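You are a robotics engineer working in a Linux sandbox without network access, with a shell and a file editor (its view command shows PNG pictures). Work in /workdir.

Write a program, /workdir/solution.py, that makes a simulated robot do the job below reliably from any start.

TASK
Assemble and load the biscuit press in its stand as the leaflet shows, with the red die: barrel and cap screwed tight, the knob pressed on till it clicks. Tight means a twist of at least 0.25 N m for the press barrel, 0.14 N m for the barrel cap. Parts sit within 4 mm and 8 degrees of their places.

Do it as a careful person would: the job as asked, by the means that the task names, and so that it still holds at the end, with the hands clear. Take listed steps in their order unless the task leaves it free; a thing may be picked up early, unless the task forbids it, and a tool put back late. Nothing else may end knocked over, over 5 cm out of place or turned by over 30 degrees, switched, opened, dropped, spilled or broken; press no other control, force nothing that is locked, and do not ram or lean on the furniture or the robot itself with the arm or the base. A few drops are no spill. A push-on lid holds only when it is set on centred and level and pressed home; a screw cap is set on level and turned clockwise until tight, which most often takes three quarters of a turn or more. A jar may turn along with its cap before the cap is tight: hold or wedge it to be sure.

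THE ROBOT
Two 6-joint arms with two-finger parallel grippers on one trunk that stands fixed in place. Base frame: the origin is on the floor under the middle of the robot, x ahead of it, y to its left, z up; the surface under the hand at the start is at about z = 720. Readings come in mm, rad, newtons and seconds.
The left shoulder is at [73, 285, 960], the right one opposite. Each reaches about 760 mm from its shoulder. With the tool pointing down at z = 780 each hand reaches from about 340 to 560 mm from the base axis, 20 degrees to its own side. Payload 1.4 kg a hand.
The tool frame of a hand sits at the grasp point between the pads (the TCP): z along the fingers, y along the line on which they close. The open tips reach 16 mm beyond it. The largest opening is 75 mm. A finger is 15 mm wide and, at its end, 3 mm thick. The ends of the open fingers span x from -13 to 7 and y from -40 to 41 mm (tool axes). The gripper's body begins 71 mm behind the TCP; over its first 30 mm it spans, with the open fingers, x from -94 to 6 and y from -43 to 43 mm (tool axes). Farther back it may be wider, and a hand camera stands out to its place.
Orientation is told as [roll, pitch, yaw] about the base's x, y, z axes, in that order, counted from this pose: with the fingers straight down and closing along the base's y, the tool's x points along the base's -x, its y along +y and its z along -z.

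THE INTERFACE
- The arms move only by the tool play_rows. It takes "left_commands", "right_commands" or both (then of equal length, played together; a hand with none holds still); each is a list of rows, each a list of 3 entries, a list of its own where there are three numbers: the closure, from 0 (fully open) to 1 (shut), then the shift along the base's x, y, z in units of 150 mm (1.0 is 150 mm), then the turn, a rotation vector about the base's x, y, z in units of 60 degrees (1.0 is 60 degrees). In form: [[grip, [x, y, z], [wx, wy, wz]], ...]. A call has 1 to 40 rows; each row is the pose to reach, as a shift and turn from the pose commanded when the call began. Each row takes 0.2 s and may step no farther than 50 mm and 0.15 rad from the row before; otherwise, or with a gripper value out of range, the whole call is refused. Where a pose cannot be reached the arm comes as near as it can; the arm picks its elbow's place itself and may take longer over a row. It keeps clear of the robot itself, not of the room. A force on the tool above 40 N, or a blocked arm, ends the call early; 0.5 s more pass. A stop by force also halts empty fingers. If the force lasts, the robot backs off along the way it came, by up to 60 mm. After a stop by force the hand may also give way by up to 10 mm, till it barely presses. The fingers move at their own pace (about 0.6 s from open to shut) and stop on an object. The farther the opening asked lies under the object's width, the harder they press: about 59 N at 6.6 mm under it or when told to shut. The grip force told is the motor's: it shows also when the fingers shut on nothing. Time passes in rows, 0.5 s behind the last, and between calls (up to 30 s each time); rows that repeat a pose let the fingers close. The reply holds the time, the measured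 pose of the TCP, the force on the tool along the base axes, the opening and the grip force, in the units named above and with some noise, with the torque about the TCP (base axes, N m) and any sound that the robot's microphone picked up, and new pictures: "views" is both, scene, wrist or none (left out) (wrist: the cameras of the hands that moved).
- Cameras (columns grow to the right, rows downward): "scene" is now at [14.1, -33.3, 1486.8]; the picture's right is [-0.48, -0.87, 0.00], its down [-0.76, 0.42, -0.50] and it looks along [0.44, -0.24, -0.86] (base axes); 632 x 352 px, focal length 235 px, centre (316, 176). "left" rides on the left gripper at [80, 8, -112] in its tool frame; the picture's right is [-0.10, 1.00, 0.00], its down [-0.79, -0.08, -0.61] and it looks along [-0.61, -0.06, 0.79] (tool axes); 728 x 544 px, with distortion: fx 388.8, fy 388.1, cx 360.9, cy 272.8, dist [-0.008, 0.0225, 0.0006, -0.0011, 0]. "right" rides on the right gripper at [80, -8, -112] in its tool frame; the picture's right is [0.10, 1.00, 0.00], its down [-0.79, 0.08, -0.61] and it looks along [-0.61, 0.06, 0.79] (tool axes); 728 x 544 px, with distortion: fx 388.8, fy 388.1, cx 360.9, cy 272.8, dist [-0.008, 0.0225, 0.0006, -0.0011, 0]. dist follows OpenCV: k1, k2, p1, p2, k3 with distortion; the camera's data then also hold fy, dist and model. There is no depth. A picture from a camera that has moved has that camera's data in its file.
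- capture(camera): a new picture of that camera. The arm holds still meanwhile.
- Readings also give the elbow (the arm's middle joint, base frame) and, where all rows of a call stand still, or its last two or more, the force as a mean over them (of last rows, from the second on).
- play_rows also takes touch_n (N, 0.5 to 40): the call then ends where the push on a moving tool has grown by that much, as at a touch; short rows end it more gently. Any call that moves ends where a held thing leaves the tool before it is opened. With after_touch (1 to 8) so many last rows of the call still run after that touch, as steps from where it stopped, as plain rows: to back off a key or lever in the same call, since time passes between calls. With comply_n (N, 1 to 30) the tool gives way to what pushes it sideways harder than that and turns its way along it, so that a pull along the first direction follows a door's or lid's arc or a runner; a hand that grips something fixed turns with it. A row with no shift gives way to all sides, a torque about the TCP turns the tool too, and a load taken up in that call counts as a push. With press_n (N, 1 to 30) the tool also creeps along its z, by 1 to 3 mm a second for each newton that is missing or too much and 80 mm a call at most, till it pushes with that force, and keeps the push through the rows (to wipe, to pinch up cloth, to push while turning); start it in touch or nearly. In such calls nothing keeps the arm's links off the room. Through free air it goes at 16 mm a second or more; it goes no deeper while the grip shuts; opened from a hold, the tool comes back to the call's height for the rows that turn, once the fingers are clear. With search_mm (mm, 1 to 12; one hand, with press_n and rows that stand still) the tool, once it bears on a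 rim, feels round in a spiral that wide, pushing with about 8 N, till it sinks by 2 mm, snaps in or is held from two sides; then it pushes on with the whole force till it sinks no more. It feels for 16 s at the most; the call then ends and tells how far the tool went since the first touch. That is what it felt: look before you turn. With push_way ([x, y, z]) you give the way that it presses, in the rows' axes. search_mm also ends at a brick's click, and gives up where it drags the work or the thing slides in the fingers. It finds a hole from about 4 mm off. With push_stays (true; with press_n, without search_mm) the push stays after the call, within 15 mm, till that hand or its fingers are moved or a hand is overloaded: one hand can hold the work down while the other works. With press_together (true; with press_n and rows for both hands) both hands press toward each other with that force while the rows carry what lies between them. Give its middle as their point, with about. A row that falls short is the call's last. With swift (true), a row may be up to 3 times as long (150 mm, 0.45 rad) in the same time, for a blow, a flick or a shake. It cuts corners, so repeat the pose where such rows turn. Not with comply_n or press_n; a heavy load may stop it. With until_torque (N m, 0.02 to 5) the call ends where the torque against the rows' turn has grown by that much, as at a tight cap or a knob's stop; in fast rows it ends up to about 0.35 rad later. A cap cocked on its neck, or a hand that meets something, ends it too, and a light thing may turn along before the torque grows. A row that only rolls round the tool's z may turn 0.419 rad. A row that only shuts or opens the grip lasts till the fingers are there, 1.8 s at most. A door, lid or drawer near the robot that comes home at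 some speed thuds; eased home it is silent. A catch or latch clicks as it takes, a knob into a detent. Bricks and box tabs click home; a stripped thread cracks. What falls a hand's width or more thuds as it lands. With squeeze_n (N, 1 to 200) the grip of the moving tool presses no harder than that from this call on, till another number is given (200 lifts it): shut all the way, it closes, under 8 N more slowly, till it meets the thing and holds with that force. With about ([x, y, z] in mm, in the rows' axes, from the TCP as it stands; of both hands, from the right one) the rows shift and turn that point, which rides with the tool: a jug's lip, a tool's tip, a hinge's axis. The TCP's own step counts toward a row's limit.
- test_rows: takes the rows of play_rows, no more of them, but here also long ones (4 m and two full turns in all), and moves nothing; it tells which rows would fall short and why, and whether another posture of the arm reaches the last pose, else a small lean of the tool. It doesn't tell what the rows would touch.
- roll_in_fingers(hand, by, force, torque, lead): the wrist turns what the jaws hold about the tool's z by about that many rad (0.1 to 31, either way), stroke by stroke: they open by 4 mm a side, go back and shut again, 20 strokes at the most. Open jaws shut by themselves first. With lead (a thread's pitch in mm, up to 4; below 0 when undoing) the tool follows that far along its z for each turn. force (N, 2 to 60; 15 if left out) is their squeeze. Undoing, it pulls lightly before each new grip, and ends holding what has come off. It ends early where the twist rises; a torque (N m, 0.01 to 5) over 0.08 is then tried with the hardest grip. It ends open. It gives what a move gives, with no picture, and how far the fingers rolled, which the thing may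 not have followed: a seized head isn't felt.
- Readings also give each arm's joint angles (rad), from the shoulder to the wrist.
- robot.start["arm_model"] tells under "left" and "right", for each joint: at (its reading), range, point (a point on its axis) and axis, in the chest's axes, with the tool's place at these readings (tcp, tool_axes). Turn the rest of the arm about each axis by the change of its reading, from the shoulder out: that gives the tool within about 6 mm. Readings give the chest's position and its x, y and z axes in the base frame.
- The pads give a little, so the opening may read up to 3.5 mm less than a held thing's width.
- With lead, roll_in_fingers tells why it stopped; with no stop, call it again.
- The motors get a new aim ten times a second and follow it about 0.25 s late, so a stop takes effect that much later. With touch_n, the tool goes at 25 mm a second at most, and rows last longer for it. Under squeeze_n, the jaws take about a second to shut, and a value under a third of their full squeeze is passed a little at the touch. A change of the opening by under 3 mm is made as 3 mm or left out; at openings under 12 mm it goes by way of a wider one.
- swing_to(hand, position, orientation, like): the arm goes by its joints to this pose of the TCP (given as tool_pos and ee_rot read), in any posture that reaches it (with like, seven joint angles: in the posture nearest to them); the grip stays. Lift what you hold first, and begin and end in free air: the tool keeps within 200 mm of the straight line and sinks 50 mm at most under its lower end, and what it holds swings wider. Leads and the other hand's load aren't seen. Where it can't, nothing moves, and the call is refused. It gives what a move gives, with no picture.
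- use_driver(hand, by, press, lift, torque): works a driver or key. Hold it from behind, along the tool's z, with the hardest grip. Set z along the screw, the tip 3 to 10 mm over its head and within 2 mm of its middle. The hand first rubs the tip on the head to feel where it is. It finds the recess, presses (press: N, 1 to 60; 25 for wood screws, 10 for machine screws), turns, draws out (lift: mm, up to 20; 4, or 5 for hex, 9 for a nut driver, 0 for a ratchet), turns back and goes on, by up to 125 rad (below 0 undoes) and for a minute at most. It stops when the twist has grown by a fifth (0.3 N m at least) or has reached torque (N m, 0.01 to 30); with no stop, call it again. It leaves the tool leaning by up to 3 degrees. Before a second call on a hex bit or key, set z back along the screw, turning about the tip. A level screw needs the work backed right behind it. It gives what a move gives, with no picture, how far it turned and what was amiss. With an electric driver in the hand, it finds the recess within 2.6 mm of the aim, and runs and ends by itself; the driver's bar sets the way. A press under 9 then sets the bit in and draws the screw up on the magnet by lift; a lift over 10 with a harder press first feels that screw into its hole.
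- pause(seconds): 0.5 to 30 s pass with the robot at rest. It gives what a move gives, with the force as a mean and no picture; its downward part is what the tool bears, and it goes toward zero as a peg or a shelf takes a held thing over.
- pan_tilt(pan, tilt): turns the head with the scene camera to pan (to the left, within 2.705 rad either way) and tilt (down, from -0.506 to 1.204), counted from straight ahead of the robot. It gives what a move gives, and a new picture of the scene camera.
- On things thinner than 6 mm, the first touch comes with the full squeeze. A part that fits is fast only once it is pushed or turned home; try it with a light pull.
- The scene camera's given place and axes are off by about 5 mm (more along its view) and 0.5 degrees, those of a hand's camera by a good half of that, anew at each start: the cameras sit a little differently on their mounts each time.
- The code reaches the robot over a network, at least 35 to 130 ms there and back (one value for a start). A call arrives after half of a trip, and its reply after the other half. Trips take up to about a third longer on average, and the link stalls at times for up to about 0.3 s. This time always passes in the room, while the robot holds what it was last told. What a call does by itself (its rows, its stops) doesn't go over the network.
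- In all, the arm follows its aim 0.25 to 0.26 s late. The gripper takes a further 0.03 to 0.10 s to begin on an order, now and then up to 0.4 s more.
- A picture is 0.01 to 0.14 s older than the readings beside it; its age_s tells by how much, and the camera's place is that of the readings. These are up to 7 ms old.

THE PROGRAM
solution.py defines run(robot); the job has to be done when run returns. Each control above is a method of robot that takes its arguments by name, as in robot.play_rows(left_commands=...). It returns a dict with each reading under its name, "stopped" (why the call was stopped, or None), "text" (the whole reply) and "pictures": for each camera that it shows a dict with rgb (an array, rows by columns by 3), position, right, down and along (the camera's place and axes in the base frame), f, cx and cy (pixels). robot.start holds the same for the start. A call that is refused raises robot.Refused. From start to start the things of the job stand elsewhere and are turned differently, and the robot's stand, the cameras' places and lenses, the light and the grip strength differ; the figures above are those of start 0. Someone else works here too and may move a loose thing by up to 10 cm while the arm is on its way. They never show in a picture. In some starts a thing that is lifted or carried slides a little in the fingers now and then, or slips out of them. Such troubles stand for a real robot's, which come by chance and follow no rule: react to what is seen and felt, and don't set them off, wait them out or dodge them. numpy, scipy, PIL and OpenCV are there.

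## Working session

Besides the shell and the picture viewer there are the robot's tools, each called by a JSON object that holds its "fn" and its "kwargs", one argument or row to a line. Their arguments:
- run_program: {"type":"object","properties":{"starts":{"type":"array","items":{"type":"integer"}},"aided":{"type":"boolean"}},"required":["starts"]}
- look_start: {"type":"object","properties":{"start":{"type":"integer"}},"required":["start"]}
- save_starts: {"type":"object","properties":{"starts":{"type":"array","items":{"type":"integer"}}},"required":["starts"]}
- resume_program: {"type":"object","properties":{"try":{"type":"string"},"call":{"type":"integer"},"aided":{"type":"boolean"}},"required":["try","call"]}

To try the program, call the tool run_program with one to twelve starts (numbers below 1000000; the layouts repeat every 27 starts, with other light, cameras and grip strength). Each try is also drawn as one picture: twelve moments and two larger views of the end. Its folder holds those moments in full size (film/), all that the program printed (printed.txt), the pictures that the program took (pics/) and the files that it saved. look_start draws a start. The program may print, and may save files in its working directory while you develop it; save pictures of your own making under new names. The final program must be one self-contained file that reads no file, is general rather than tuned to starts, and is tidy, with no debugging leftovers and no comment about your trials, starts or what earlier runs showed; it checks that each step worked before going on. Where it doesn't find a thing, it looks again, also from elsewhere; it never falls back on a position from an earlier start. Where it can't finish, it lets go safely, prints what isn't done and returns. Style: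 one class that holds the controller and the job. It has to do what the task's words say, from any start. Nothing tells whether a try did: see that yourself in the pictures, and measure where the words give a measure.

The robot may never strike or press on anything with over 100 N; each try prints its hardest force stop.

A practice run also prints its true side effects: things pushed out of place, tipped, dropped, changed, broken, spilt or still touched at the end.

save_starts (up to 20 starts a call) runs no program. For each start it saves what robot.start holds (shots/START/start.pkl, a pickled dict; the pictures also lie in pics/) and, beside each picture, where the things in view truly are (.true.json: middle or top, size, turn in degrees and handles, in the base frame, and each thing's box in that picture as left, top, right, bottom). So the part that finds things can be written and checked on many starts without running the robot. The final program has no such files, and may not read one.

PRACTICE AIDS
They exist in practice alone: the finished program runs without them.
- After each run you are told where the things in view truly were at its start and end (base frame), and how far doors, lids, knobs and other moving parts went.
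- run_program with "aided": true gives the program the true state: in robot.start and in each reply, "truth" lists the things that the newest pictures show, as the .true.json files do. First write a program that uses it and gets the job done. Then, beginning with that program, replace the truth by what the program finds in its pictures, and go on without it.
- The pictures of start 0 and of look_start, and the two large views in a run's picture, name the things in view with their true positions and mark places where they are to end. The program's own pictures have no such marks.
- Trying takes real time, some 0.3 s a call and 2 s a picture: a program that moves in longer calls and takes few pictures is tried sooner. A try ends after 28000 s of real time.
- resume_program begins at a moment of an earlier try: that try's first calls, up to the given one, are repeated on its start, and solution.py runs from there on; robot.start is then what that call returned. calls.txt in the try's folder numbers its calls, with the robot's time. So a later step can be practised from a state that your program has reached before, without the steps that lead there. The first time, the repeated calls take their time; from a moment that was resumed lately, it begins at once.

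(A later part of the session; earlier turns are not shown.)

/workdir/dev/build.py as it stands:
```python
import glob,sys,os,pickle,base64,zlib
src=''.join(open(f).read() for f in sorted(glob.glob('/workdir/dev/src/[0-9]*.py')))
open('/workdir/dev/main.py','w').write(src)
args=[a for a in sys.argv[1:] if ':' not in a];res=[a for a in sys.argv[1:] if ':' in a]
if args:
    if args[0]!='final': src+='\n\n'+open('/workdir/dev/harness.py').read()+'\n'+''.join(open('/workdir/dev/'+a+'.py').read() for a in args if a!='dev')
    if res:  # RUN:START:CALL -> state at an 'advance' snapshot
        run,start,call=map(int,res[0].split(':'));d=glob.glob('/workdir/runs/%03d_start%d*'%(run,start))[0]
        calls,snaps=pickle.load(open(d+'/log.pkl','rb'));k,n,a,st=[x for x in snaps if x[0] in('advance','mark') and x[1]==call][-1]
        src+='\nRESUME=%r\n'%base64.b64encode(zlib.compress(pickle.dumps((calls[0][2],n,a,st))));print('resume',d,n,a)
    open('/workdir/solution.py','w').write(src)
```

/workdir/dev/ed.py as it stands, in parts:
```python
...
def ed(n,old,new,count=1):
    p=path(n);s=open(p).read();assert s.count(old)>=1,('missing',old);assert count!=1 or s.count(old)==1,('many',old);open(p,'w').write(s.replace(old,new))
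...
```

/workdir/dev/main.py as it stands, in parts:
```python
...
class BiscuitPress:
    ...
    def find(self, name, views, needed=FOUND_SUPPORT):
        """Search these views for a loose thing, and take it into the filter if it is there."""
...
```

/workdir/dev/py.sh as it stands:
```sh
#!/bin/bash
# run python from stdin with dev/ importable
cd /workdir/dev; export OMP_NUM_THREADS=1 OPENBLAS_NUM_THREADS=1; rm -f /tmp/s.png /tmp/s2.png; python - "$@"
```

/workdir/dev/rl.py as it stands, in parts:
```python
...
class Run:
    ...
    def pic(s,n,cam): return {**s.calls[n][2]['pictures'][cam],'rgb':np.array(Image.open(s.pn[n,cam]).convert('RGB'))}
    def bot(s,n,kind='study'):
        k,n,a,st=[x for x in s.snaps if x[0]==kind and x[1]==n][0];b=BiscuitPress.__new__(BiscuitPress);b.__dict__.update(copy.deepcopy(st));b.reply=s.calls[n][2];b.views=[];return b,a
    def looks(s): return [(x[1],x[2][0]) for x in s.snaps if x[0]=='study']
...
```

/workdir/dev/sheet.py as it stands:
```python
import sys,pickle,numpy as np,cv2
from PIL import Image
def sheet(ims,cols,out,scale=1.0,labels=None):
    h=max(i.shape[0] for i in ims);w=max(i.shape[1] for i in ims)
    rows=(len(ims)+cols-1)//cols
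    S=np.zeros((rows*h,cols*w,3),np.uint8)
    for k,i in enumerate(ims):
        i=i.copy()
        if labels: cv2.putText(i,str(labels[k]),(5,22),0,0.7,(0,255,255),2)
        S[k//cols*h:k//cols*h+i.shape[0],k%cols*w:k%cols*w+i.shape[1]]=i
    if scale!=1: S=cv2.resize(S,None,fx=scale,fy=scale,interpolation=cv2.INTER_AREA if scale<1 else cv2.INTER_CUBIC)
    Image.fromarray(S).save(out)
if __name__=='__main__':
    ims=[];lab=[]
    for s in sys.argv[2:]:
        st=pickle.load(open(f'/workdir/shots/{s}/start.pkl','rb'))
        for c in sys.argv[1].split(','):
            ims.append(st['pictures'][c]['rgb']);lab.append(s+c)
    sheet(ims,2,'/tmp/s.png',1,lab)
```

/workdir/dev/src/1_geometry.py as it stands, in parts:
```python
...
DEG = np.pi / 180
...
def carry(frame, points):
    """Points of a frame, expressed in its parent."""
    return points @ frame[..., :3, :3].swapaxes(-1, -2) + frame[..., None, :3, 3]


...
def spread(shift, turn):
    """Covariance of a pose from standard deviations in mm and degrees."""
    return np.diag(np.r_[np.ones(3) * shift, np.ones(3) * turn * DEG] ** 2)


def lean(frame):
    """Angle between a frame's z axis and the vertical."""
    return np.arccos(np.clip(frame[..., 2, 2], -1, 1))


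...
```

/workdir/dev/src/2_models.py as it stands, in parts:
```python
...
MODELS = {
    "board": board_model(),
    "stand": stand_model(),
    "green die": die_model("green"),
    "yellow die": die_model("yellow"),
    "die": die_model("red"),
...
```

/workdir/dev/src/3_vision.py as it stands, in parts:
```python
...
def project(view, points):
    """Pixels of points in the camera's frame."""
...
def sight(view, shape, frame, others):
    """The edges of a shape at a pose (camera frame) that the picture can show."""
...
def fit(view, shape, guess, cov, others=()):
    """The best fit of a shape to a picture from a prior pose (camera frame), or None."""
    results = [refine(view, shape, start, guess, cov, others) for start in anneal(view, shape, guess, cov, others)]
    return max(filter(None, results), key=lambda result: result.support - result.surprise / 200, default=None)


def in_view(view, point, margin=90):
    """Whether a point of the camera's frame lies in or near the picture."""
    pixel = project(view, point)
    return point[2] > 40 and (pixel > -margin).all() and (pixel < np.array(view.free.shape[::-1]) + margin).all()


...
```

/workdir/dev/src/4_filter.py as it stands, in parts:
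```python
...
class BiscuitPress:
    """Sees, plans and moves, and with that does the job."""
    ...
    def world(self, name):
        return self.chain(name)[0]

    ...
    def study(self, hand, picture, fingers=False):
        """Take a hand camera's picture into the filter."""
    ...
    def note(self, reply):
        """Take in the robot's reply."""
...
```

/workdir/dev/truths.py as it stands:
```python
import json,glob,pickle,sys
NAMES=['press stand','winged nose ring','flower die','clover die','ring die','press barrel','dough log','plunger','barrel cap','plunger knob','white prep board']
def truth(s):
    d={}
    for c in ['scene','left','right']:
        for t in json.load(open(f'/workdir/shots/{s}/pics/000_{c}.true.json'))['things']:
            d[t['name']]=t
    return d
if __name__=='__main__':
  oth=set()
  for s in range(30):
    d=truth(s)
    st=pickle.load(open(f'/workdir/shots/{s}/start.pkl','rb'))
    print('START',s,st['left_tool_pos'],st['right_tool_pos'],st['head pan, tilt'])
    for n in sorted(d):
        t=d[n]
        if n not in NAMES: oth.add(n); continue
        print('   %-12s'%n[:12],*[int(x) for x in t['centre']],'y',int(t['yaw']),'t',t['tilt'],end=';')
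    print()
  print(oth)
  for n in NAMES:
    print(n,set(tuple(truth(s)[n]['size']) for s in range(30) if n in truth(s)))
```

```bash
cd /workdir/dev; cat src/4_filter.py src/5_finding.py; cat t_find.py; cat /tmp/v.py
```

```text
# ---------------------------------------------------------------- the robot and its job

LINK_DOUBT = [spread(2, 0.35 + 1.1 * axis) for axis in JOINT_AXES]
GOOD_SUPPORT = 0.35       # share of a model's edges that a picture must show to confirm a pose
FOUND_SUPPORT = 0.40      # the same for a thing that is searched for
SURE_SUPPORT = 0.55       # the same where one or two pictures have to do
SIGHT_LINE = np.array([-0.36, 0, 0.93])     # from a hand's camera past its fingertips
FLOOR_BONUS = 10.0        # well-known flat surfaces may be approached this much closer
PAD = np.array([-1.0, 0, 11])               # the spot of the finger pads that meets a part's axis
TIP_CORNERS = np.array([(5.5, 16.0), (-8.2, 15.0)]) - PAD[::2]
TOP_TILTS = np.arange(-60, 76, 7.5) * DEG
SIDE_TILTS = np.array([-135, -112, -90, -75, -60, -45, 45, 60, 75, 90, 112, 135, 180]) * DEG
GRASP_TURNS = np.arange(0, 360, 15) * DEG
BACK_OFF = 60.0
HOVER = 30.0
STROKE_STEP = 5 * DEG
RELAY_COST = 3.0          # for putting a part down on its way and taking it anew
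AWKWARD = 14.0            # a plan that costs more is hardly feasible
LEEWAY = np.r_[4, 0, 5, np.array([15, 4, 15]) * DEG]        # how far off a makeshift grasp may be
ATTEMPTS = 30
PITCH = 3.0
ROLL = 48.0               # how far the lying barrel may roll by itself
RAISED = 86.5             # height of the plunger in the barrel while the knob is pressed on
BRACE_PAD = np.array([-1.0, 0, 13])         # the spot of the pads that meets its rod meanwhile
BRACE_REACH = 740.0                         # from the shoulder
BRACE_TILTS = np.array([85, 81]) * DEG
PECKS = np.vstack([np.zeros((3, 3)), rings((1.0, 0), count=6)[[0, 3, 1, 4, 2, 5]], rings((2.0, 0), count=6)])
SHAKE = np.array([0.4, 0.7, -0.6, 0.6, 0.6, 0.6]) * DEG
SHAKE_FADE = np.array([1, -0.85, 0.7, -0.6, 0.5, -0.4, 0.3, -0.2, 0])

# The leaflet's steps. Heights are those of the part's foot over the foot of its base: where it
# could meet a rim (entries), where it is let go (release), where it then lies (rest) and where it
# ends (seat). On the part, the fingertips reach down to tip, and from the side they take it at one
# of its middles. Gripped with its squeeze (N), it is as wide as its width.
JOB = {
    "ring": Record(base="stand", entries=[28], release=15, rest=16, seat=16,
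                   tip=13.5, middles=[12], squeeze=60, width=57),
    "die": Record(base="ring", entries=[24.3], release=20.5, rest=5, seat=5,
                  tip=3.5, middles=[4.5], squeeze=20, width=46.5),
    "barrel": Record(base="ring", entries=[24.3], release=18, rest=20.5, seat=12.5,
                     tip=48, middles=[60, 30, 88], squeeze=60, width=52),
    "dough": Record(base="barrel", entries=[100], release=46, rest=0, seat=0,
                    tip=60, middles=[35], squeeze=3, width=36),
    "plunger": Record(base="barrel", entries=[100], release=70, rest=70, seat=70,
                      tip=46, middles=[40], squeeze=40, width=9),
    "cap": Record(base="barrel", entries=[120, 100], release=93, rest=95.5, seat=88,
                  tip=4, middles=[9.5], squeeze=40, width=57),
    "knob": Record(base="plunger", entries=[66.3], release=55, rest=54, seat=54,
                   tip=13, middles=[20], squeeze=60, width=34.5),
}
TIGHT = {"barrel": 0.25, "cap": 0.14}       # N m
TWIST_MARGIN = 0.22                         # N m, for the joints' friction in the readings
DROPPED = ("die", "dough")                  # the same either way up, and let go above their places


def grasps(name):
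    """Tool poses in a part's frame. Rows: from above at each tilt, then from the side and below;
    columns: turns about the part's axis."""
    part = JOB[name]
    drops = (np.c_[np.sin(TOP_TILTS), np.cos(TOP_TILTS)] @ TIP_CORNERS.T).max(1)
    tilts, heights = np.vstack([np.c_[TOP_TILTS, part.tip + drops], grid(SIDE_TILTS, part.middles)]).T
    tilted = slide(Z, heights) @ spin(Y, -tilts) @ FINGERS_DOWN @ pose(-PAD)
    return spin(Z, GRASP_TURNS) @ tilted[:, None]


def cheapest(hand, frame, holds, costs, spots):
    """The plan that takes a part at this pose with the cheapest of these grasps."""
    grasp = holds.reshape(-1, 4, 4)[costs.argmin()].copy()
    return Record(hand=hand, frame=frame, grasp=grasp, cost=costs.min(), spots=spots)


def parking(hand):
    return pose((275, 370 * SIDE[hand], 1005), Z * 0.3 * SIDE[hand]) @ FINGERS_DOWN


def open_width(name):
    return min(75, JOB[name].width + 25)


def precarious(name, frame):
    """Whether a short roll would take a part off the board from this pose in the board's frame."""
    ends = carry(frame, MODELS[name].centre[None]) + np.outer((-ROLL, ROLL), np.cross(frame[:3, 2], Z))
    return (abs(ends[:, :2]) > BOARD_HALF).any()


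def grip_doubt(frame, shift, turn):
    """Covariance of a part at this pose in the tool: it can slide and turn between the pads."""
    local = adjoint(inv(frame) @ pose(PAD))
    own = spread(0.01, (0.01, 0.01, 0.5 * turn))
    return local @ spread((shift, 0.4, shift), (0.6, turn, 0.6)) @ local.T + own


class BiscuitPress:
    """Sees, plans and moves, and with that does the job."""

    def __init__(self, robot):
        self.robot = robot
        self.reply = robot.start
        self.joints = {hand: backward(hand, self.reading(hand)) for hand in SIDE}
        self.play = dict.fromkeys(SIDE, 0.0)
        self.droop = {hand: np.zeros(6) for hand in SIDE}
        self.command = {hand: self.reading(hand) for hand in SIDE}
        self.opening = {hand: robot.start[hand + "_gripper_width"] for hand in SIDE}
        self.adrift = set()         # hands whose commanded pose is known only roughly
        self.lost = set()           # things that are not where they were last seen
        self.slack = 0.0            # how much closer than usual the hands may come to other things
        self.clicked = False        # whether the knob has been heard to click
        self.bracing = None         # the hand that holds the plunger's rod from the side
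        self.sounds = []
        self.tried = []             # tool poses at which parts have been gone for or a hand was stopped
        self.setbacks = 0           # stops since a part was last taken
        self.origin = None          # where that part lay
        self.blocked = []           # places at which a part could not be put down
        self.home = None            # where the stand stood before it was dragged nearer
        self.misses = dict.fromkeys(MODELS, 0)      # pictures in a row that lacked a loose thing
        links = [*range(6), "tool", "jitter", "camera"]
        names = [*product(SIDE, links), "scene", *MODELS]
        self.slots = {name: slice(6 * i, 6 * i + 6) for i, name in enumerate(names)}
        self.cov = np.zeros((6 * len(names), 6 * len(names)))
        self.frames, self.parents = {}, {}
        for hand in SIDE:
            for j in range(6):
                self.believe((hand, j), pose(), LINK_DOUBT[j])
            self.believe((hand, "tool"), pose(), spread(0.7, 0.2))
            self.believe((hand, "jitter"), pose(), spread(0.2, 0.04))
            mount = inv(self.reading(hand)) @ camera_pose(robot.start["pictures"][hand])
            self.believe((hand, "camera"), mount, spread((2, 2, 4), 0.2), hand)

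    # ------------------------------------------------------------ the filter

    def believe(self, name, frame, cov, parent=None):
        """Start a frame afresh at this pose in its parent."""
        slot = self.slots[name]
        self.frames[name], self.parents[name] = frame, parent
        self.lost.discard(name)
        self.misses[name] = 0
        self.cov[slot, :] = self.cov[:, slot] = 0
        self.cov[slot, slot] = cov

    def loosen(self, name, cov):
        self.cov[self.slots[name], self.slots[name]] += cov

    def attach(self, name, parent, cov):
        """Let a thing ride with another parent from where it is now."""
        self.believe(name, inv(self.world(parent)) @ self.world(name), cov, parent)

    def things(self):
        """The things whose places are known."""
        known = self.frames.keys() - self.lost
        return [name for name in MODELS if name in known and self.parents[name] in (None, *SIDE, *known)]

    def held(self, hand):
        return next((name for name in self.things() if self.parents[name] == hand), None)

    def true_arm(self, hand, joints):
        """Bent joint angles, joint frames and tool pose of the real arm at these readings."""
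        bent = joints + sag(hand, joints)
        bent[..., 0] += self.play[hand]
        frames = joint_frames(hand, bent, [self.frames[hand, j] for j in range(6)])
        return bent, frames, frames[-1] @ TOOL @ self.frames[hand, "tool"] @ self.frames[hand, "jitter"]

    def aim(self, hand, tool):
        """The joint readings at which the real tool has this pose."""
        joints = backward(hand, tool)
        for _ in range(3):
            joints = backward(hand, tool @ inv(self.true_arm(hand, joints)[2]) @ forward(hand, joints))
        return joints

    def chain(self, name):
        """The world pose of a frame or hand, and the filter's frames it hangs on with theirs."""
        if name in SIDE:
            bent, frames, tool = self.true_arm(name, self.joints[name])
            links = [((name, j), frames[j] @ spin(JOINT_AXES[j], -bent[j] - JOINT_ZEROS[j])) for j in range(6)]
            return tool, links + [((name, "tool"), tool), ((name, "jitter"), tool)]
        base, links = self.chain(self.parents[name]) if self.parents[name] else (pose(), [])
        frame = base @ self.frames[name]
        return frame, links + [(name, frame)]

    def world(self, name):
        return self.chain(name)[0]

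    def relative(self, camera, name):
        """A thing's pose in a camera's frame, and how it changes with the filter's state."""
        (eye, eye_links), (frame, links) = self.chain(camera), self.chain(name)
        slope = np.zeros((6, len(self.cov)))
        for sign, group in ((1, links), (-1, eye_links)):
            for link, link_frame in group:
                slope[:, self.slots[link]] += sign * adjoint(inv(frame) @ link_frame)
        return inv(eye) @ frame, slope

    def measure(self, view, name, shape=None):
        """Fit a thing in the newest picture; a convincing fit corrects all that it depends on."""
        shape = shape or MODELS[name]
        if name == "dough" and self.parents[name] in SIDE:
            shape = squeezed(shape, self.frames[name][1, :3], self.reply[self.parents[name] + "_gripper_width"] + 0.5)
        guess, slope = self.relative(view.camera, name)
        cov = slope @ self.cov @ slope.T + spread(0.12, 0.12 / shape.size / DEG)
        result = fit(view, shape, guess, cov, self.occluders(view.camera, name))
        if result is None:
            return None
        result.good = result.support > GOOD_SUPPORT and result.surprise < 40
        if result.good:
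            gain = self.cov @ solve(cov, slope).T
            for _ in range(2):
                step = gain @ twist(inv(self.relative(view.camera, name)[0]) @ result.frame)
                for link, frame in self.frames.items():
                    self.frames[link] = frame @ nudge(step[self.slots[link]])
            self.cov -= gain @ (cov - result.cov) @ gain.T
            self.cov = (self.cov + self.cov.T) / 2
        view.seen[name] = result
        return result

    def occluders(self, camera, name):
        """The other things and the other hand, with their poses in the frame of a hand's camera."""
        solids = [(MODELS[other], self.world(other)) for other in self.things() if other not in (name, "board")]
        other, back = other_hand(camera[0]), inv(self.world(camera))
        solids.append((hand_model(round(self.reply[other + "_gripper_width"])), self.world(other)))
        return [(shape, back @ frame) for shape, frame in solids if name not in SIDE]

    def study(self, hand, picture, fingers=False):
        """Take a hand camera's picture into the filter."""
        view = make_view(picture)
        view.camera = (hand, "camera")
        width = self.reply[hand + "_gripper_width"]
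        swing = adjoint(inv(self.world(hand)) @ pose(shoulder(hand)))[:, 5] * 0.6 * SHOULDER_PLAY
        jitter = spread(0.4, 0.15) if self.held(hand) else spread(0.2, 0.04)
        jitter += spread(10, 1.2) * stretch(self.joints[hand]) ** 4
        self.believe((hand, "jitter"), pose(), jitter + np.outer(swing, swing))
        if fingers:
            self.measure(view, hand, finger_model(width))
        mount = self.frames[hand, "camera"]
        for piece in finger_hulls(width):
            cover(view, view.free, carry(inv(mount), piece))
        view.ahead, view.flow = mount[0] - (0, 0, 0, 10), None
        for name in sorted(self.things(), key=lambda name: (name != "stand", name != "board")):
            if self.parents[name] not in SIDE or self.parents[name] == hand:
                result = self.measure(view, name)
                if result and self.parents[name] == "board" and (result.good or result.support < 0.2):
                    self.misses[name] = 0 if result.good else self.misses[name] + 1
        board, slope = self.relative(view.camera, "board")
        view.eye, view.doubt = inv(board), slope @ self.cov @ slope.T
        return view

    def reading(self, hand):
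        turn = Rotation.from_euler("xyz", self.reply[hand + "_ee_rot"]).as_rotvec()
        return pose(self.reply[hand + "_tool_pos"], turn) @ FINGERS_DOWN

    def note(self, reply):
        """Take in the robot's reply."""
        self.reply = reply
        if reply.get("heard"):
            self.sounds.append(reply["heard"])
        for hand in SIDE:
            joints = backward(hand, self.reading(hand))
            slack = self.play[hand] - 0.42 * (joints[0] - self.joints[hand][0])
            self.play[hand] = np.clip(slack, -SHOULDER_PLAY, SHOULDER_PLAY)
            self.joints[hand] = joints
        return reply

    # ------------------------------------------------------------ finding things

    def find_board(self):
        """Find the board and the stand with the scene camera, turning the head until both show."""
        spots = grid(np.arange(250, 700, 12), np.arange(-400, 400, 12), [BOARD_TOP])
        groups = [(spin(Z, yaw * DEG), spots) for yaw in range(-170, -10, 4)]
        for pan, tilt in ((0, 1.05), (0.3, 0.95), (-0.3, 0.95), (0, 0.8)):
            picture = self.note(self.robot.pan_tilt(pan=pan, tilt=tilt))["pictures"]["scene"]
            view = make_view(picture)
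            view.eye = camera_pose(picture)
            cov = spread((10, 10, 6), (0.6, 0.6, 2.5))
            fits = [fit(view, MODELS["board"], inv(view.eye) @ frame, cov)
                    for frame in shortlist(MODELS["board"], [view], [view.free], groups, 1000.0)]
            best = max(filter(None, fits), key=lambda result: result.support, default=None)
            if best is None or best.support < GOOD_SUPPORT:
                continue
            self.believe("board", level(view.eye @ best.frame, BOARD_TOP), spread((8, 8, 0.01), (0.001, 0.001, 1)))
            view.eye, view.doubt = inv(best.frame), best.cov
            if self.find("stand", [view]):
                return
        raise RuntimeError("the board with the stand on it was not found")

    def ground(self, spots, name=None):
        """Height of the table, the board or the stand's base under spots of the board's frame."""
        height = np.where((abs(spots[:, :2]) < BOARD_HALF).all(1), 0.0, TABLE_TOP - BOARD_TOP)
        if name != "stand" and "stand" in self.things():
            local = carry(inv(self.frames["stand"]), np.c_[spots[:, :2], np.zeros(len(spots))])
            height[(abs(local[:, :2]) < (75, 55)).all(1)] = 16
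        return height

    def resting_groups(self, name, rest):
        """Candidate poses on the board, beside it and leaning over its edge, as (turn, positions)."""
        shape = MODELS[name]
        spots = grid(np.arange(-430, 420, 5.0), np.arange(-195, 240, 5.0), [0])
        ground = self.ground(spots, name)
        keyed = np.arange(0, 180, 15 if name == "ring" else 8) if shape.planes else [0]
        for yaw in keyed if rest % 180 == 0 else range(0, 360, 12):
            turn = spin(Z, yaw * DEG) @ spin(Y, rest * DEG) @ pose(-shape.centre)
            yield turn, spots + np.outer(ground - carry(turn, shape.skin)[:, 2].min(), Z)
            for outward in (X, -X, Y, -Y) if name != "stand" else ():
                beyond = spots @ outward - abs(outward[:2]) @ BOARD_HALF
                tipped = spin(np.cross(Z, outward), (10 if rest % 180 else 20) * DEG) @ turn
                height = TABLE_TOP - BOARD_TOP - carry(tipped, shape.skin)[:, 2].min()
                yield tipped, spots[(beyond > -4) & (beyond < 28)] + height * Z

    def resting_doubt(self, name, frame, shift, yaw):
        """Covariance of a thing at rest: free to slide and turn, and to tip unless it lies flat."""
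        shape = MODELS[name]
        skin, centre = carry(frame, shape.skin), carry(frame, shape.centre[None])
        gaps = skin[:, 2].min() - self.ground((skin + centre) / 2, name)
        flat = abs(gaps).max() < 1.5 and abs(lean(frame) / DEG - shape.rests).min() < 3.6
        rise, tip = (3, 7) if not flat and name != "stand" else (0.2, 0.15) if abs(frame[2, 2]) > 0.9 else (0.5, 1)
        local = adjoint(inv(frame) @ pose(centre[0]))
        return local @ spread((shift, shift, rise), (tip, tip, yaw)) @ local.T

    def verify(self, name, frame, views):
        """Refine a candidate pose over the views, nearest first; gives its support and the pose."""
        others = [(MODELS[other], inv(self.world("board")) @ self.world(other))
                  for other in self.things() if other not in (name, "board") and self.parents[other] not in SIDE]
        views = [view for view in views if in_view(view, (inv(view.eye) @ frame)[:3, 3])]
        cov, support, evidence = self.resting_doubt(name, frame, 4, 6), 0.0, 25.0
        for view in sorted(views, key=lambda view: norm(view.eye[:3, 3] - frame[:3, 3]))[:5]:
            back, local = inv(view.eye), adjoint(inv(frame))
            doubt = cov + 2 * local @ view.doubt @ local.T + spread(0.5, 0.5)
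            result = fit(view, MODELS[name], back @ frame, doubt, [(shape, back @ at) for shape, at in others])
            if result:
                weight = result.count * ramp(result.share, 0.15, 0.45) * (300 / norm(result.frame[:3, 3])) ** 2
                support += weight * result.support * ramp(result.surprise, 60, 15)
                evidence += weight
            if result and result.support > GOOD_SUPPORT:
                gain = solve(doubt, cov).T
                frame = frame @ nudge(gain @ twist(inv(back @ frame) @ result.frame))
                cov = cov - gain @ (doubt - result.cov) @ gain.T
        centre = carry(frame, MODELS[name].centre[None])
        clash = any(distance(shape, carry(inv(at), centre))[0] < (0 if shape is MODELS["stand"] else 12)
                    for shape, at in others)
        return (0.0 if clash else support / evidence), frame

    def find(self, name, views, needed=FOUND_SUPPORT):
        """Search these views for a loose thing, and take it into the filter if it is there."""
        shape, masks = MODELS[name], [view.free.copy() for view in views]
        for (view, free), other in product(zip(views, masks), self.things()):
            if other not in (name, "board", "stand") and self.parents[other] not in SIDE:
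                frame = inv(self.world("board") @ view.eye) @ self.world(other)
                cover(view, free, carry(frame, MODELS[other].skin))
        best, found = 0.0, None
        for rest in shape.rests:
            odds = 1.0 if rest == shape.rests[0] else 0.9
            for guess in shortlist(shape, views, masks, self.resting_groups(name, rest)):
                support, frame = self.verify(name, guess, views)
                if odds * support > best:
                    best, found = odds * support, frame
            if best > SURE_SUPPORT + 0.1:
                break
        if best > 0.6 * needed:
            best, found = max([(best, found), *self.rivals(name, found, views)], key=lambda pair: pair[0])
        if best > needed:
            self.believe(name, found, self.resting_doubt(name, found, 5, 5), "board")
        return best > needed

    def rivals(self, name, frame, views):
        """The lookalikes of a pose, as verify gives them."""
        return [self.verify(name, guess, views) for guess in frame @ MODELS[name].lookalikes]

    def mistaken(self, view, name):
        """Whether a lookalike of a loose thing's pose fits a picture better; it is then believed instead."""
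        sight = (inv(self.frames[name]) @ view.eye)[:3, 3] - MODELS[name].centre
        if self.parents[name] != "board" or name == "barrel" and abs(sight[2]) > 0.9 * norm(sight):
            return False
        own = self.verify(name, self.frames[name], [view])[0]
        support, frame = max(self.rivals(name, self.frames[name], [view]), key=lambda pair: pair[0], default=(0, None))
        if support > own + 0.05:
            self.believe(name, frame, self.resting_doubt(name, frame, 3, 3), "board")
        return support > own + 0.05

    def look(self, hand, fingers=False):
        reply = self.send(hand, self.command[hand][None], views="wrist")
        return self.study(hand, reply["pictures"][hand], fingers)

    def look_at(self, hand, target, reach=330, roll=0.0, fingers=False):
        """Look at a point from about this far off, with the hand rolled about this much."""
        swings, tilts, rolls, reaches = grid(np.array([-30, 0, 30]) * DEG, np.arange(0, 61, 10) * DEG,
                                             roll + np.array([-40, 0, 40]) * DEG, reach * np.r_[0.8, 1, 1.3, 1.7]).T
        heading = np.arctan2(*(target - shoulder(hand))[1::-1])
        tools = (pose(target) @ spin(Z, heading + swings) @ spin(Y, -tilts) @ spin(Z, rolls) @ FINGERS_DOWN
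                 @ pose(-self.frames[hand, "camera"][:3, 3] - np.outer(reaches, SIGHT_LINE)))
        cost = (self.strain(hand, tools, self.opening[hand], 35) + abs(swings) + abs(tilts - 10 * DEG)
                + abs(rolls - roll) + 2 * abs(np.log(reaches / reach)))
        if not np.isfinite(cost.min()):
            return None
        self.travel(hand, tools[cost.argmin()])
        return self.look(hand, fingers)

    def sweep(self, hand, roll=0.0, across=-50.0):
        """Views of the half of the board on this hand's side."""
        self.park(other_hand(hand))
        spots = carry(self.world("board"), grid(-SIDE[hand] * np.r_[50, 190, 330], [across], [0]))
        return [view for spot in spots if (view := self.look_at(hand, spot, 360, roll))]

    def survey(self):
        """Calibrate both hands on the stand and find all the parts."""
        for hand in SIDE:
            self.park(hand)
        self.find_board()
        views = []
        for hand in SIDE:
            self.park(other_hand(hand))
            for roll in (0.6, -0.6):
                views.append(self.look_at(hand, self.world("stand")[:3, 3], 300, roll, fingers=True))
            views += self.sweep(hand)
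        for name in MODELS:
            if name not in self.frames:
                self.find(name, list(filter(None, views)))
        return True

    def locate(self, name):
        """Find a thing anew: round its last place first, then all over the board; False if it is nowhere."""
        last = self.world(name if name in self.frames else "board")[:3, 3] * (1, 1, 0) + BOARD_TOP * Z
        self.lost.add(name)
        for hand in SIDE:
            self.lift(hand, BOARD_TOP + 120 - self.world(hand)[2, 3])
        hand = min(SIDE, key=lambda hand: norm(self.world(hand)[:3, 3] - last))
        self.park(other_hand(hand))
        if name in JOB and norm((last - self.world("stand")[:3, 3])[:2]) < 60 and self.due(name):
            if self.check_seat(hand, name, JOB[name].rest):
                return True
        views = [self.look_at(hand, last, 330, roll) for roll in (0.6, -0.6)]
        needed = SURE_SUPPORT
        for roll, across in ((0, -50), (0.6, 60), (-0.6, -110), (None, None)):
            self.lost |= {other for other in self.things() if self.misses[other] > 1 and other != "stand"}
            if self.find(name, list(filter(None, views)), needed):
                return True
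            if roll is not None:
                views += [view for hand in SIDE for view in self.sweep(hand, roll, across)]
            needed = FOUND_SUPPORT
        self.frames.pop(name, None)
        self.lost.discard(name)
        return False

    def refresh(self, *needed):
        """Find the needed things if they are lost; with free hands, also any other that has left its place."""
        for name in (*needed, *MODELS):
            gone = name in self.lost or name in self.frames and self.misses[name] > 1
            if name in needed and name not in self.things() or gone and not any(map(self.held, SIDE)):
                if not self.locate(name) and name in needed:
                    raise RuntimeError(f"the {name} was not found")

from t_rel import *
for d in [d for n in sys.argv[1].split(',') for d in dirs(n)]:
    if len(sys.argv)>2 and d.split('start')[-1] not in sys.argv[2].split(','): continue
    r=Run(d);L=r.looks()[:10];b,_=r.bot(L[0][0]);b.lost=set();b.sounds=[];views=[];prev=L[0][0]
    for n,h in L:
        for i in range(prev,n+1): b.note(r.calls[i][2])
        prev=n;views.append(b.study(h,r.pic(n,h),r.bot(n)[1][1]))
    out=[];t=time.time();V=BiscuitPress.verify
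    for name in MODELS:
        if name in b.frames: continue
        sc=[];b.verify=lambda *a:(sc.append(V(b,*a)),sc[-1])[1]
        ok=b.find(name,views)
        sc.sort(key=lambda x:-x[0]);c=lambda f:carry(f,MODELS[name].centre[None])[0]
        second=next((x[0] for x in sc if norm(c(x[1])-c(sc[0][1]))>8 or x[1][:3,2]@sc[0][1][:3,2]<0 or name=='ring' and abs(x[1][:3,0]@sc[0][1][:3,0])<.98),0)
        e=terr(b,r.start,name) if ok else None
        flip=ok and name=='barrel' and np.cos(np.arctan2(*b.world(name)[1::-1,2])-truth(r.start%27)[TN[name]]['yaw']*DEG)
        out.append('%s %.2f/%.2f'%(name.replace(' die','')[:3],sc[0][0] if sc else 0,second)+(' MISSING' if not ok else ' BAD %s %.0f'%e if norm(e[0])>5 or abs(e[1])>6 else '')+(' dir%.0f'%flip if flip else ''))
    print(d.split('/')[-1],'%.0fs'%(time.time()-t),' | '.join(out),flush=True)
from rl import *
r=Run(25,1);L=r.looks()[:10];views=[]
b,_=r.bot(L[0][0]);prev=L[0][0]
for n,h in L:
    for i in range(prev,n+1): b.note(r.calls[i][2])
    prev=n;views.append(b.study(h,r.pic(n,h),r.bot(n)[1][1]))
k=[x for x in r.snaps if x[0]=='secure'][0];ff=k[3]['frames']['ring']
ims=[]
for v in views:
    c=(inv(v.eye)@ff)[:3,3]
    if in_view(v,c):
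        im=v.rgb.copy();p,_=sight(v,MODELS['ring'],inv(v.eye)@ff,[])
        for u in project(v,carry(inv(v.eye)@ff,p))[::2]: cv2.circle(im,tuple(u.round().astype(int)),0,(255,0,255),-1)
        print(norm(c),b.verify('ring',ff,[v])[0])
        ims.append(np.ascontiguousarray(im[::-1,::-1]))
sheet(ims,2,'/tmp/s.png',0.8,list(range(len(ims))))
```

```bash
cd /workdir/dev; cat > /tmp/v2.py <<'E'
from rl import *
r=Run(25,1);L=r.looks()[:10];views=[]
b,_=r.bot(L[0][0]);prev=L[0][0]
for n,h in L:
    for i in range(prev,n+1): b.note(r.calls[i][2])
    prev=n;views.append(b.study(h,r.pic(n,h),r.bot(n)[1][1]))
V=BiscuitPress.verify;sc=[]
b.verify=lambda *a:(sc.append(V(b,*a)),sc[-1])[1]
b.find('ring',views)
sc.sort(key=lambda x:-x[0])
for s,f in sc[:8]: print(round(s,2),carry(b.world('board')@f,MODELS['ring'].centre[None]).round(0),(lean(f)/DEG).round())
ff=sc[0][1]
ims=[]
for v in views:
    c=(inv(v.eye)@ff)[:3,3]
    if in_view(v,c):
        im=v.rgb.copy();p,_=sight(v,MODELS['ring'],inv(v.eye)@ff,[])
        for u in project(v,carry(inv(v.eye)@ff,p))[::2]: cv2.circle(im,tuple(u.round().astype(int)),0,(255,0,255),-1)
        res=fit(v,MODELS['ring'],inv(v.eye)@ff,spread(2,2))
        print(norm(c).round(),V(b,'ring',ff,[v])[0],res and (res.count,res.share,res.support),project(v,c).round())
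        ims.append(np.ascontiguousarray(im[::-1,::-1]))
sheet(ims,2,'/tmp/s.png',0.8,list(range(len(ims))))
E
./py.sh < /tmp/v2.py
```

```text
0.75 [[ 199. -280.  766.]] 83.0
0.74 [[ 199. -281.  765.]] 83.0
0.73 [[ 199. -280.  767.]] 83.0
0.72 [[ 199. -280.  766.]] 83.0
0.71 [[ 200. -280.  764.]] 83.0
0.69 [[ 200. -294.  764.]] 84.0
0.66 [[ 199. -265.  764.]] 97.0
0.66 [[ 200. -280.  765.]] 84.0
426.0 0.09315445571368246 (93, 0.2540983606557377, np.float64(0.5415206804752845)) [-54. 215.]
486.0 0.42984910591684855 (183, 0.49728260869565216, np.float64(0.20296358773981094)) [301. 397.]
513.0 0.23546183264601753 (60, 0.16483516483516483, np.float64(0.0638797561033925)) [158. 316.]
581.0 0.441113949063107 (268, 0.7262872628726287, np.float64(0.539852579070394)) [  5. 333.]
300.0 0.8148938973499487 (150, 0.4716981132075472, np.float64(0.9511213512926034)) [325. -27.]
305.0 0.8469892325374483 (176, 0.546583850931677, np.float64(0.971590909090909)) [448. -34.]
```

View /tmp/s.png

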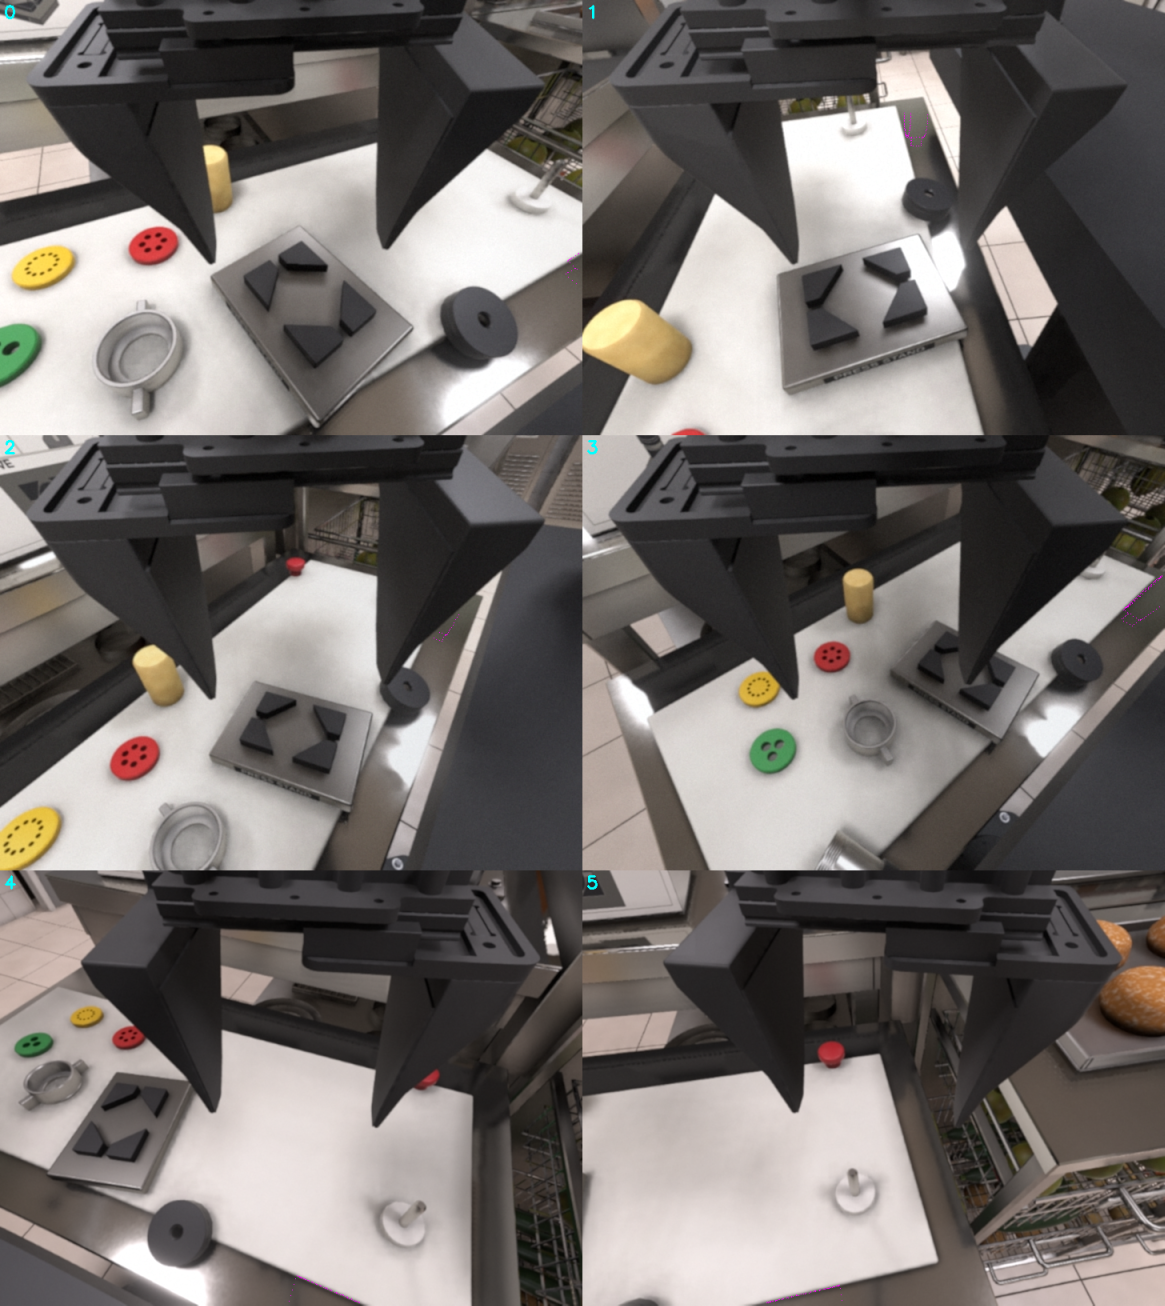

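```bash
cd /workdir/dev; ./py.sh <<'E'
from ed import *
ed(5,"views = [view for view in views if in_view(view, (inv(view.eye) @ frame)[:3, 3])]","views = [view for view in views if in_view(view, carry(inv(view.eye) @ frame, MODELS[name].centre[None])[0], 0)]")
E
python build.py; cat py.sh; time python t_find.py 25,24
```

```text
#!/bin/bash
# run python from stdin with dev/ importable
cd /workdir/dev; export OMP_NUM_THREADS=1 OPENBLAS_NUM_THREADS=1; rm -f /tmp/s.png /tmp/s2.png; python - "$@"
025_start1 52s gre 0.77/0.00 | yel 0.88/0.34 | die 0.88/0.31 | kno 0.66/0.46 | dou 0.87/0.22 | cap 0.75/0.29 | bar 0.53/0.40 dir1 | rin 0.64/0.52 | plu 0.64/0.45
025_start5 31s gre 0.77/0.00 | yel 0.56/0.33 | die 0.82/0.25 | kno 0.77/0.00 | dou 0.83/0.27 | cap 0.81/0.29 | bar 0.66/0.42 dir-1 | rin 0.65/0.54 | plu 0.64/0.36
025_start6 21s gre 0.82/0.00 | yel 0.83/0.27 | die 0.82/0.27 | kno 0.76/0.00 | dou 0.84/0.32 | cap 0.79/0.45 | bar 0.67/0.38 dir-1 | rin 0.69/0.60 | plu 0.67/0.18
025_start10 25s gre 0.83/0.00 | yel 0.85/0.32 | die 0.81/0.27 | kno 0.81/0.18 | dou 0.74/0.67 | cap 0.78/0.40 | bar 0.69/0.50 dir-1 | rin 0.74/0.56 | plu 0.71/0.29
025_start15 64s gre 0.83/0.00 | yel 0.89/0.34 | die 0.84/0.24 | kno 0.81/0.23 | dou 0.83/0.17 | cap 0.79/0.64 | bar 0.80/0.46 dir-1 | rin 0.72/0.60 | plu 0.61/0.28
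025_start17 31s gre 0.84/0.00 | yel 0.89/0.37 | die 0.83/0.24 | kno 0.80/0.17 | dou 0.85/0.72 | cap 0.83/0.45 | bar 0.71/0.42 dir-1 | rin 0.75/0.61 | plu 0.68/0.20Traceback (most recent call last):
  File "/workdir/dev/t_find.py", line 4, in <module>
    r=Run(d);L=r.looks()[:10];b,_=r.bot(L[0][0]);b.lost=set();b.sounds=[];views=[];prev=L[0][0]
  File "/workdir/dev/rl.py", line 13, in __init__
    s.d=d;s.start=int(d.split('start')[-1].split('_')[0]);s.calls,s.snaps=pickle.load(open(d+'/log.pkl','rb'))
                                                                                      ~~~~^^^^^^^^^^^^^^^^^^^
FileNotFoundError: [Errno 2] No such file or directory: '/workdir/runs/025_start18/log.pkl'

real	3m55.914s
user	4m0.804s
sys	0m0.746s
```

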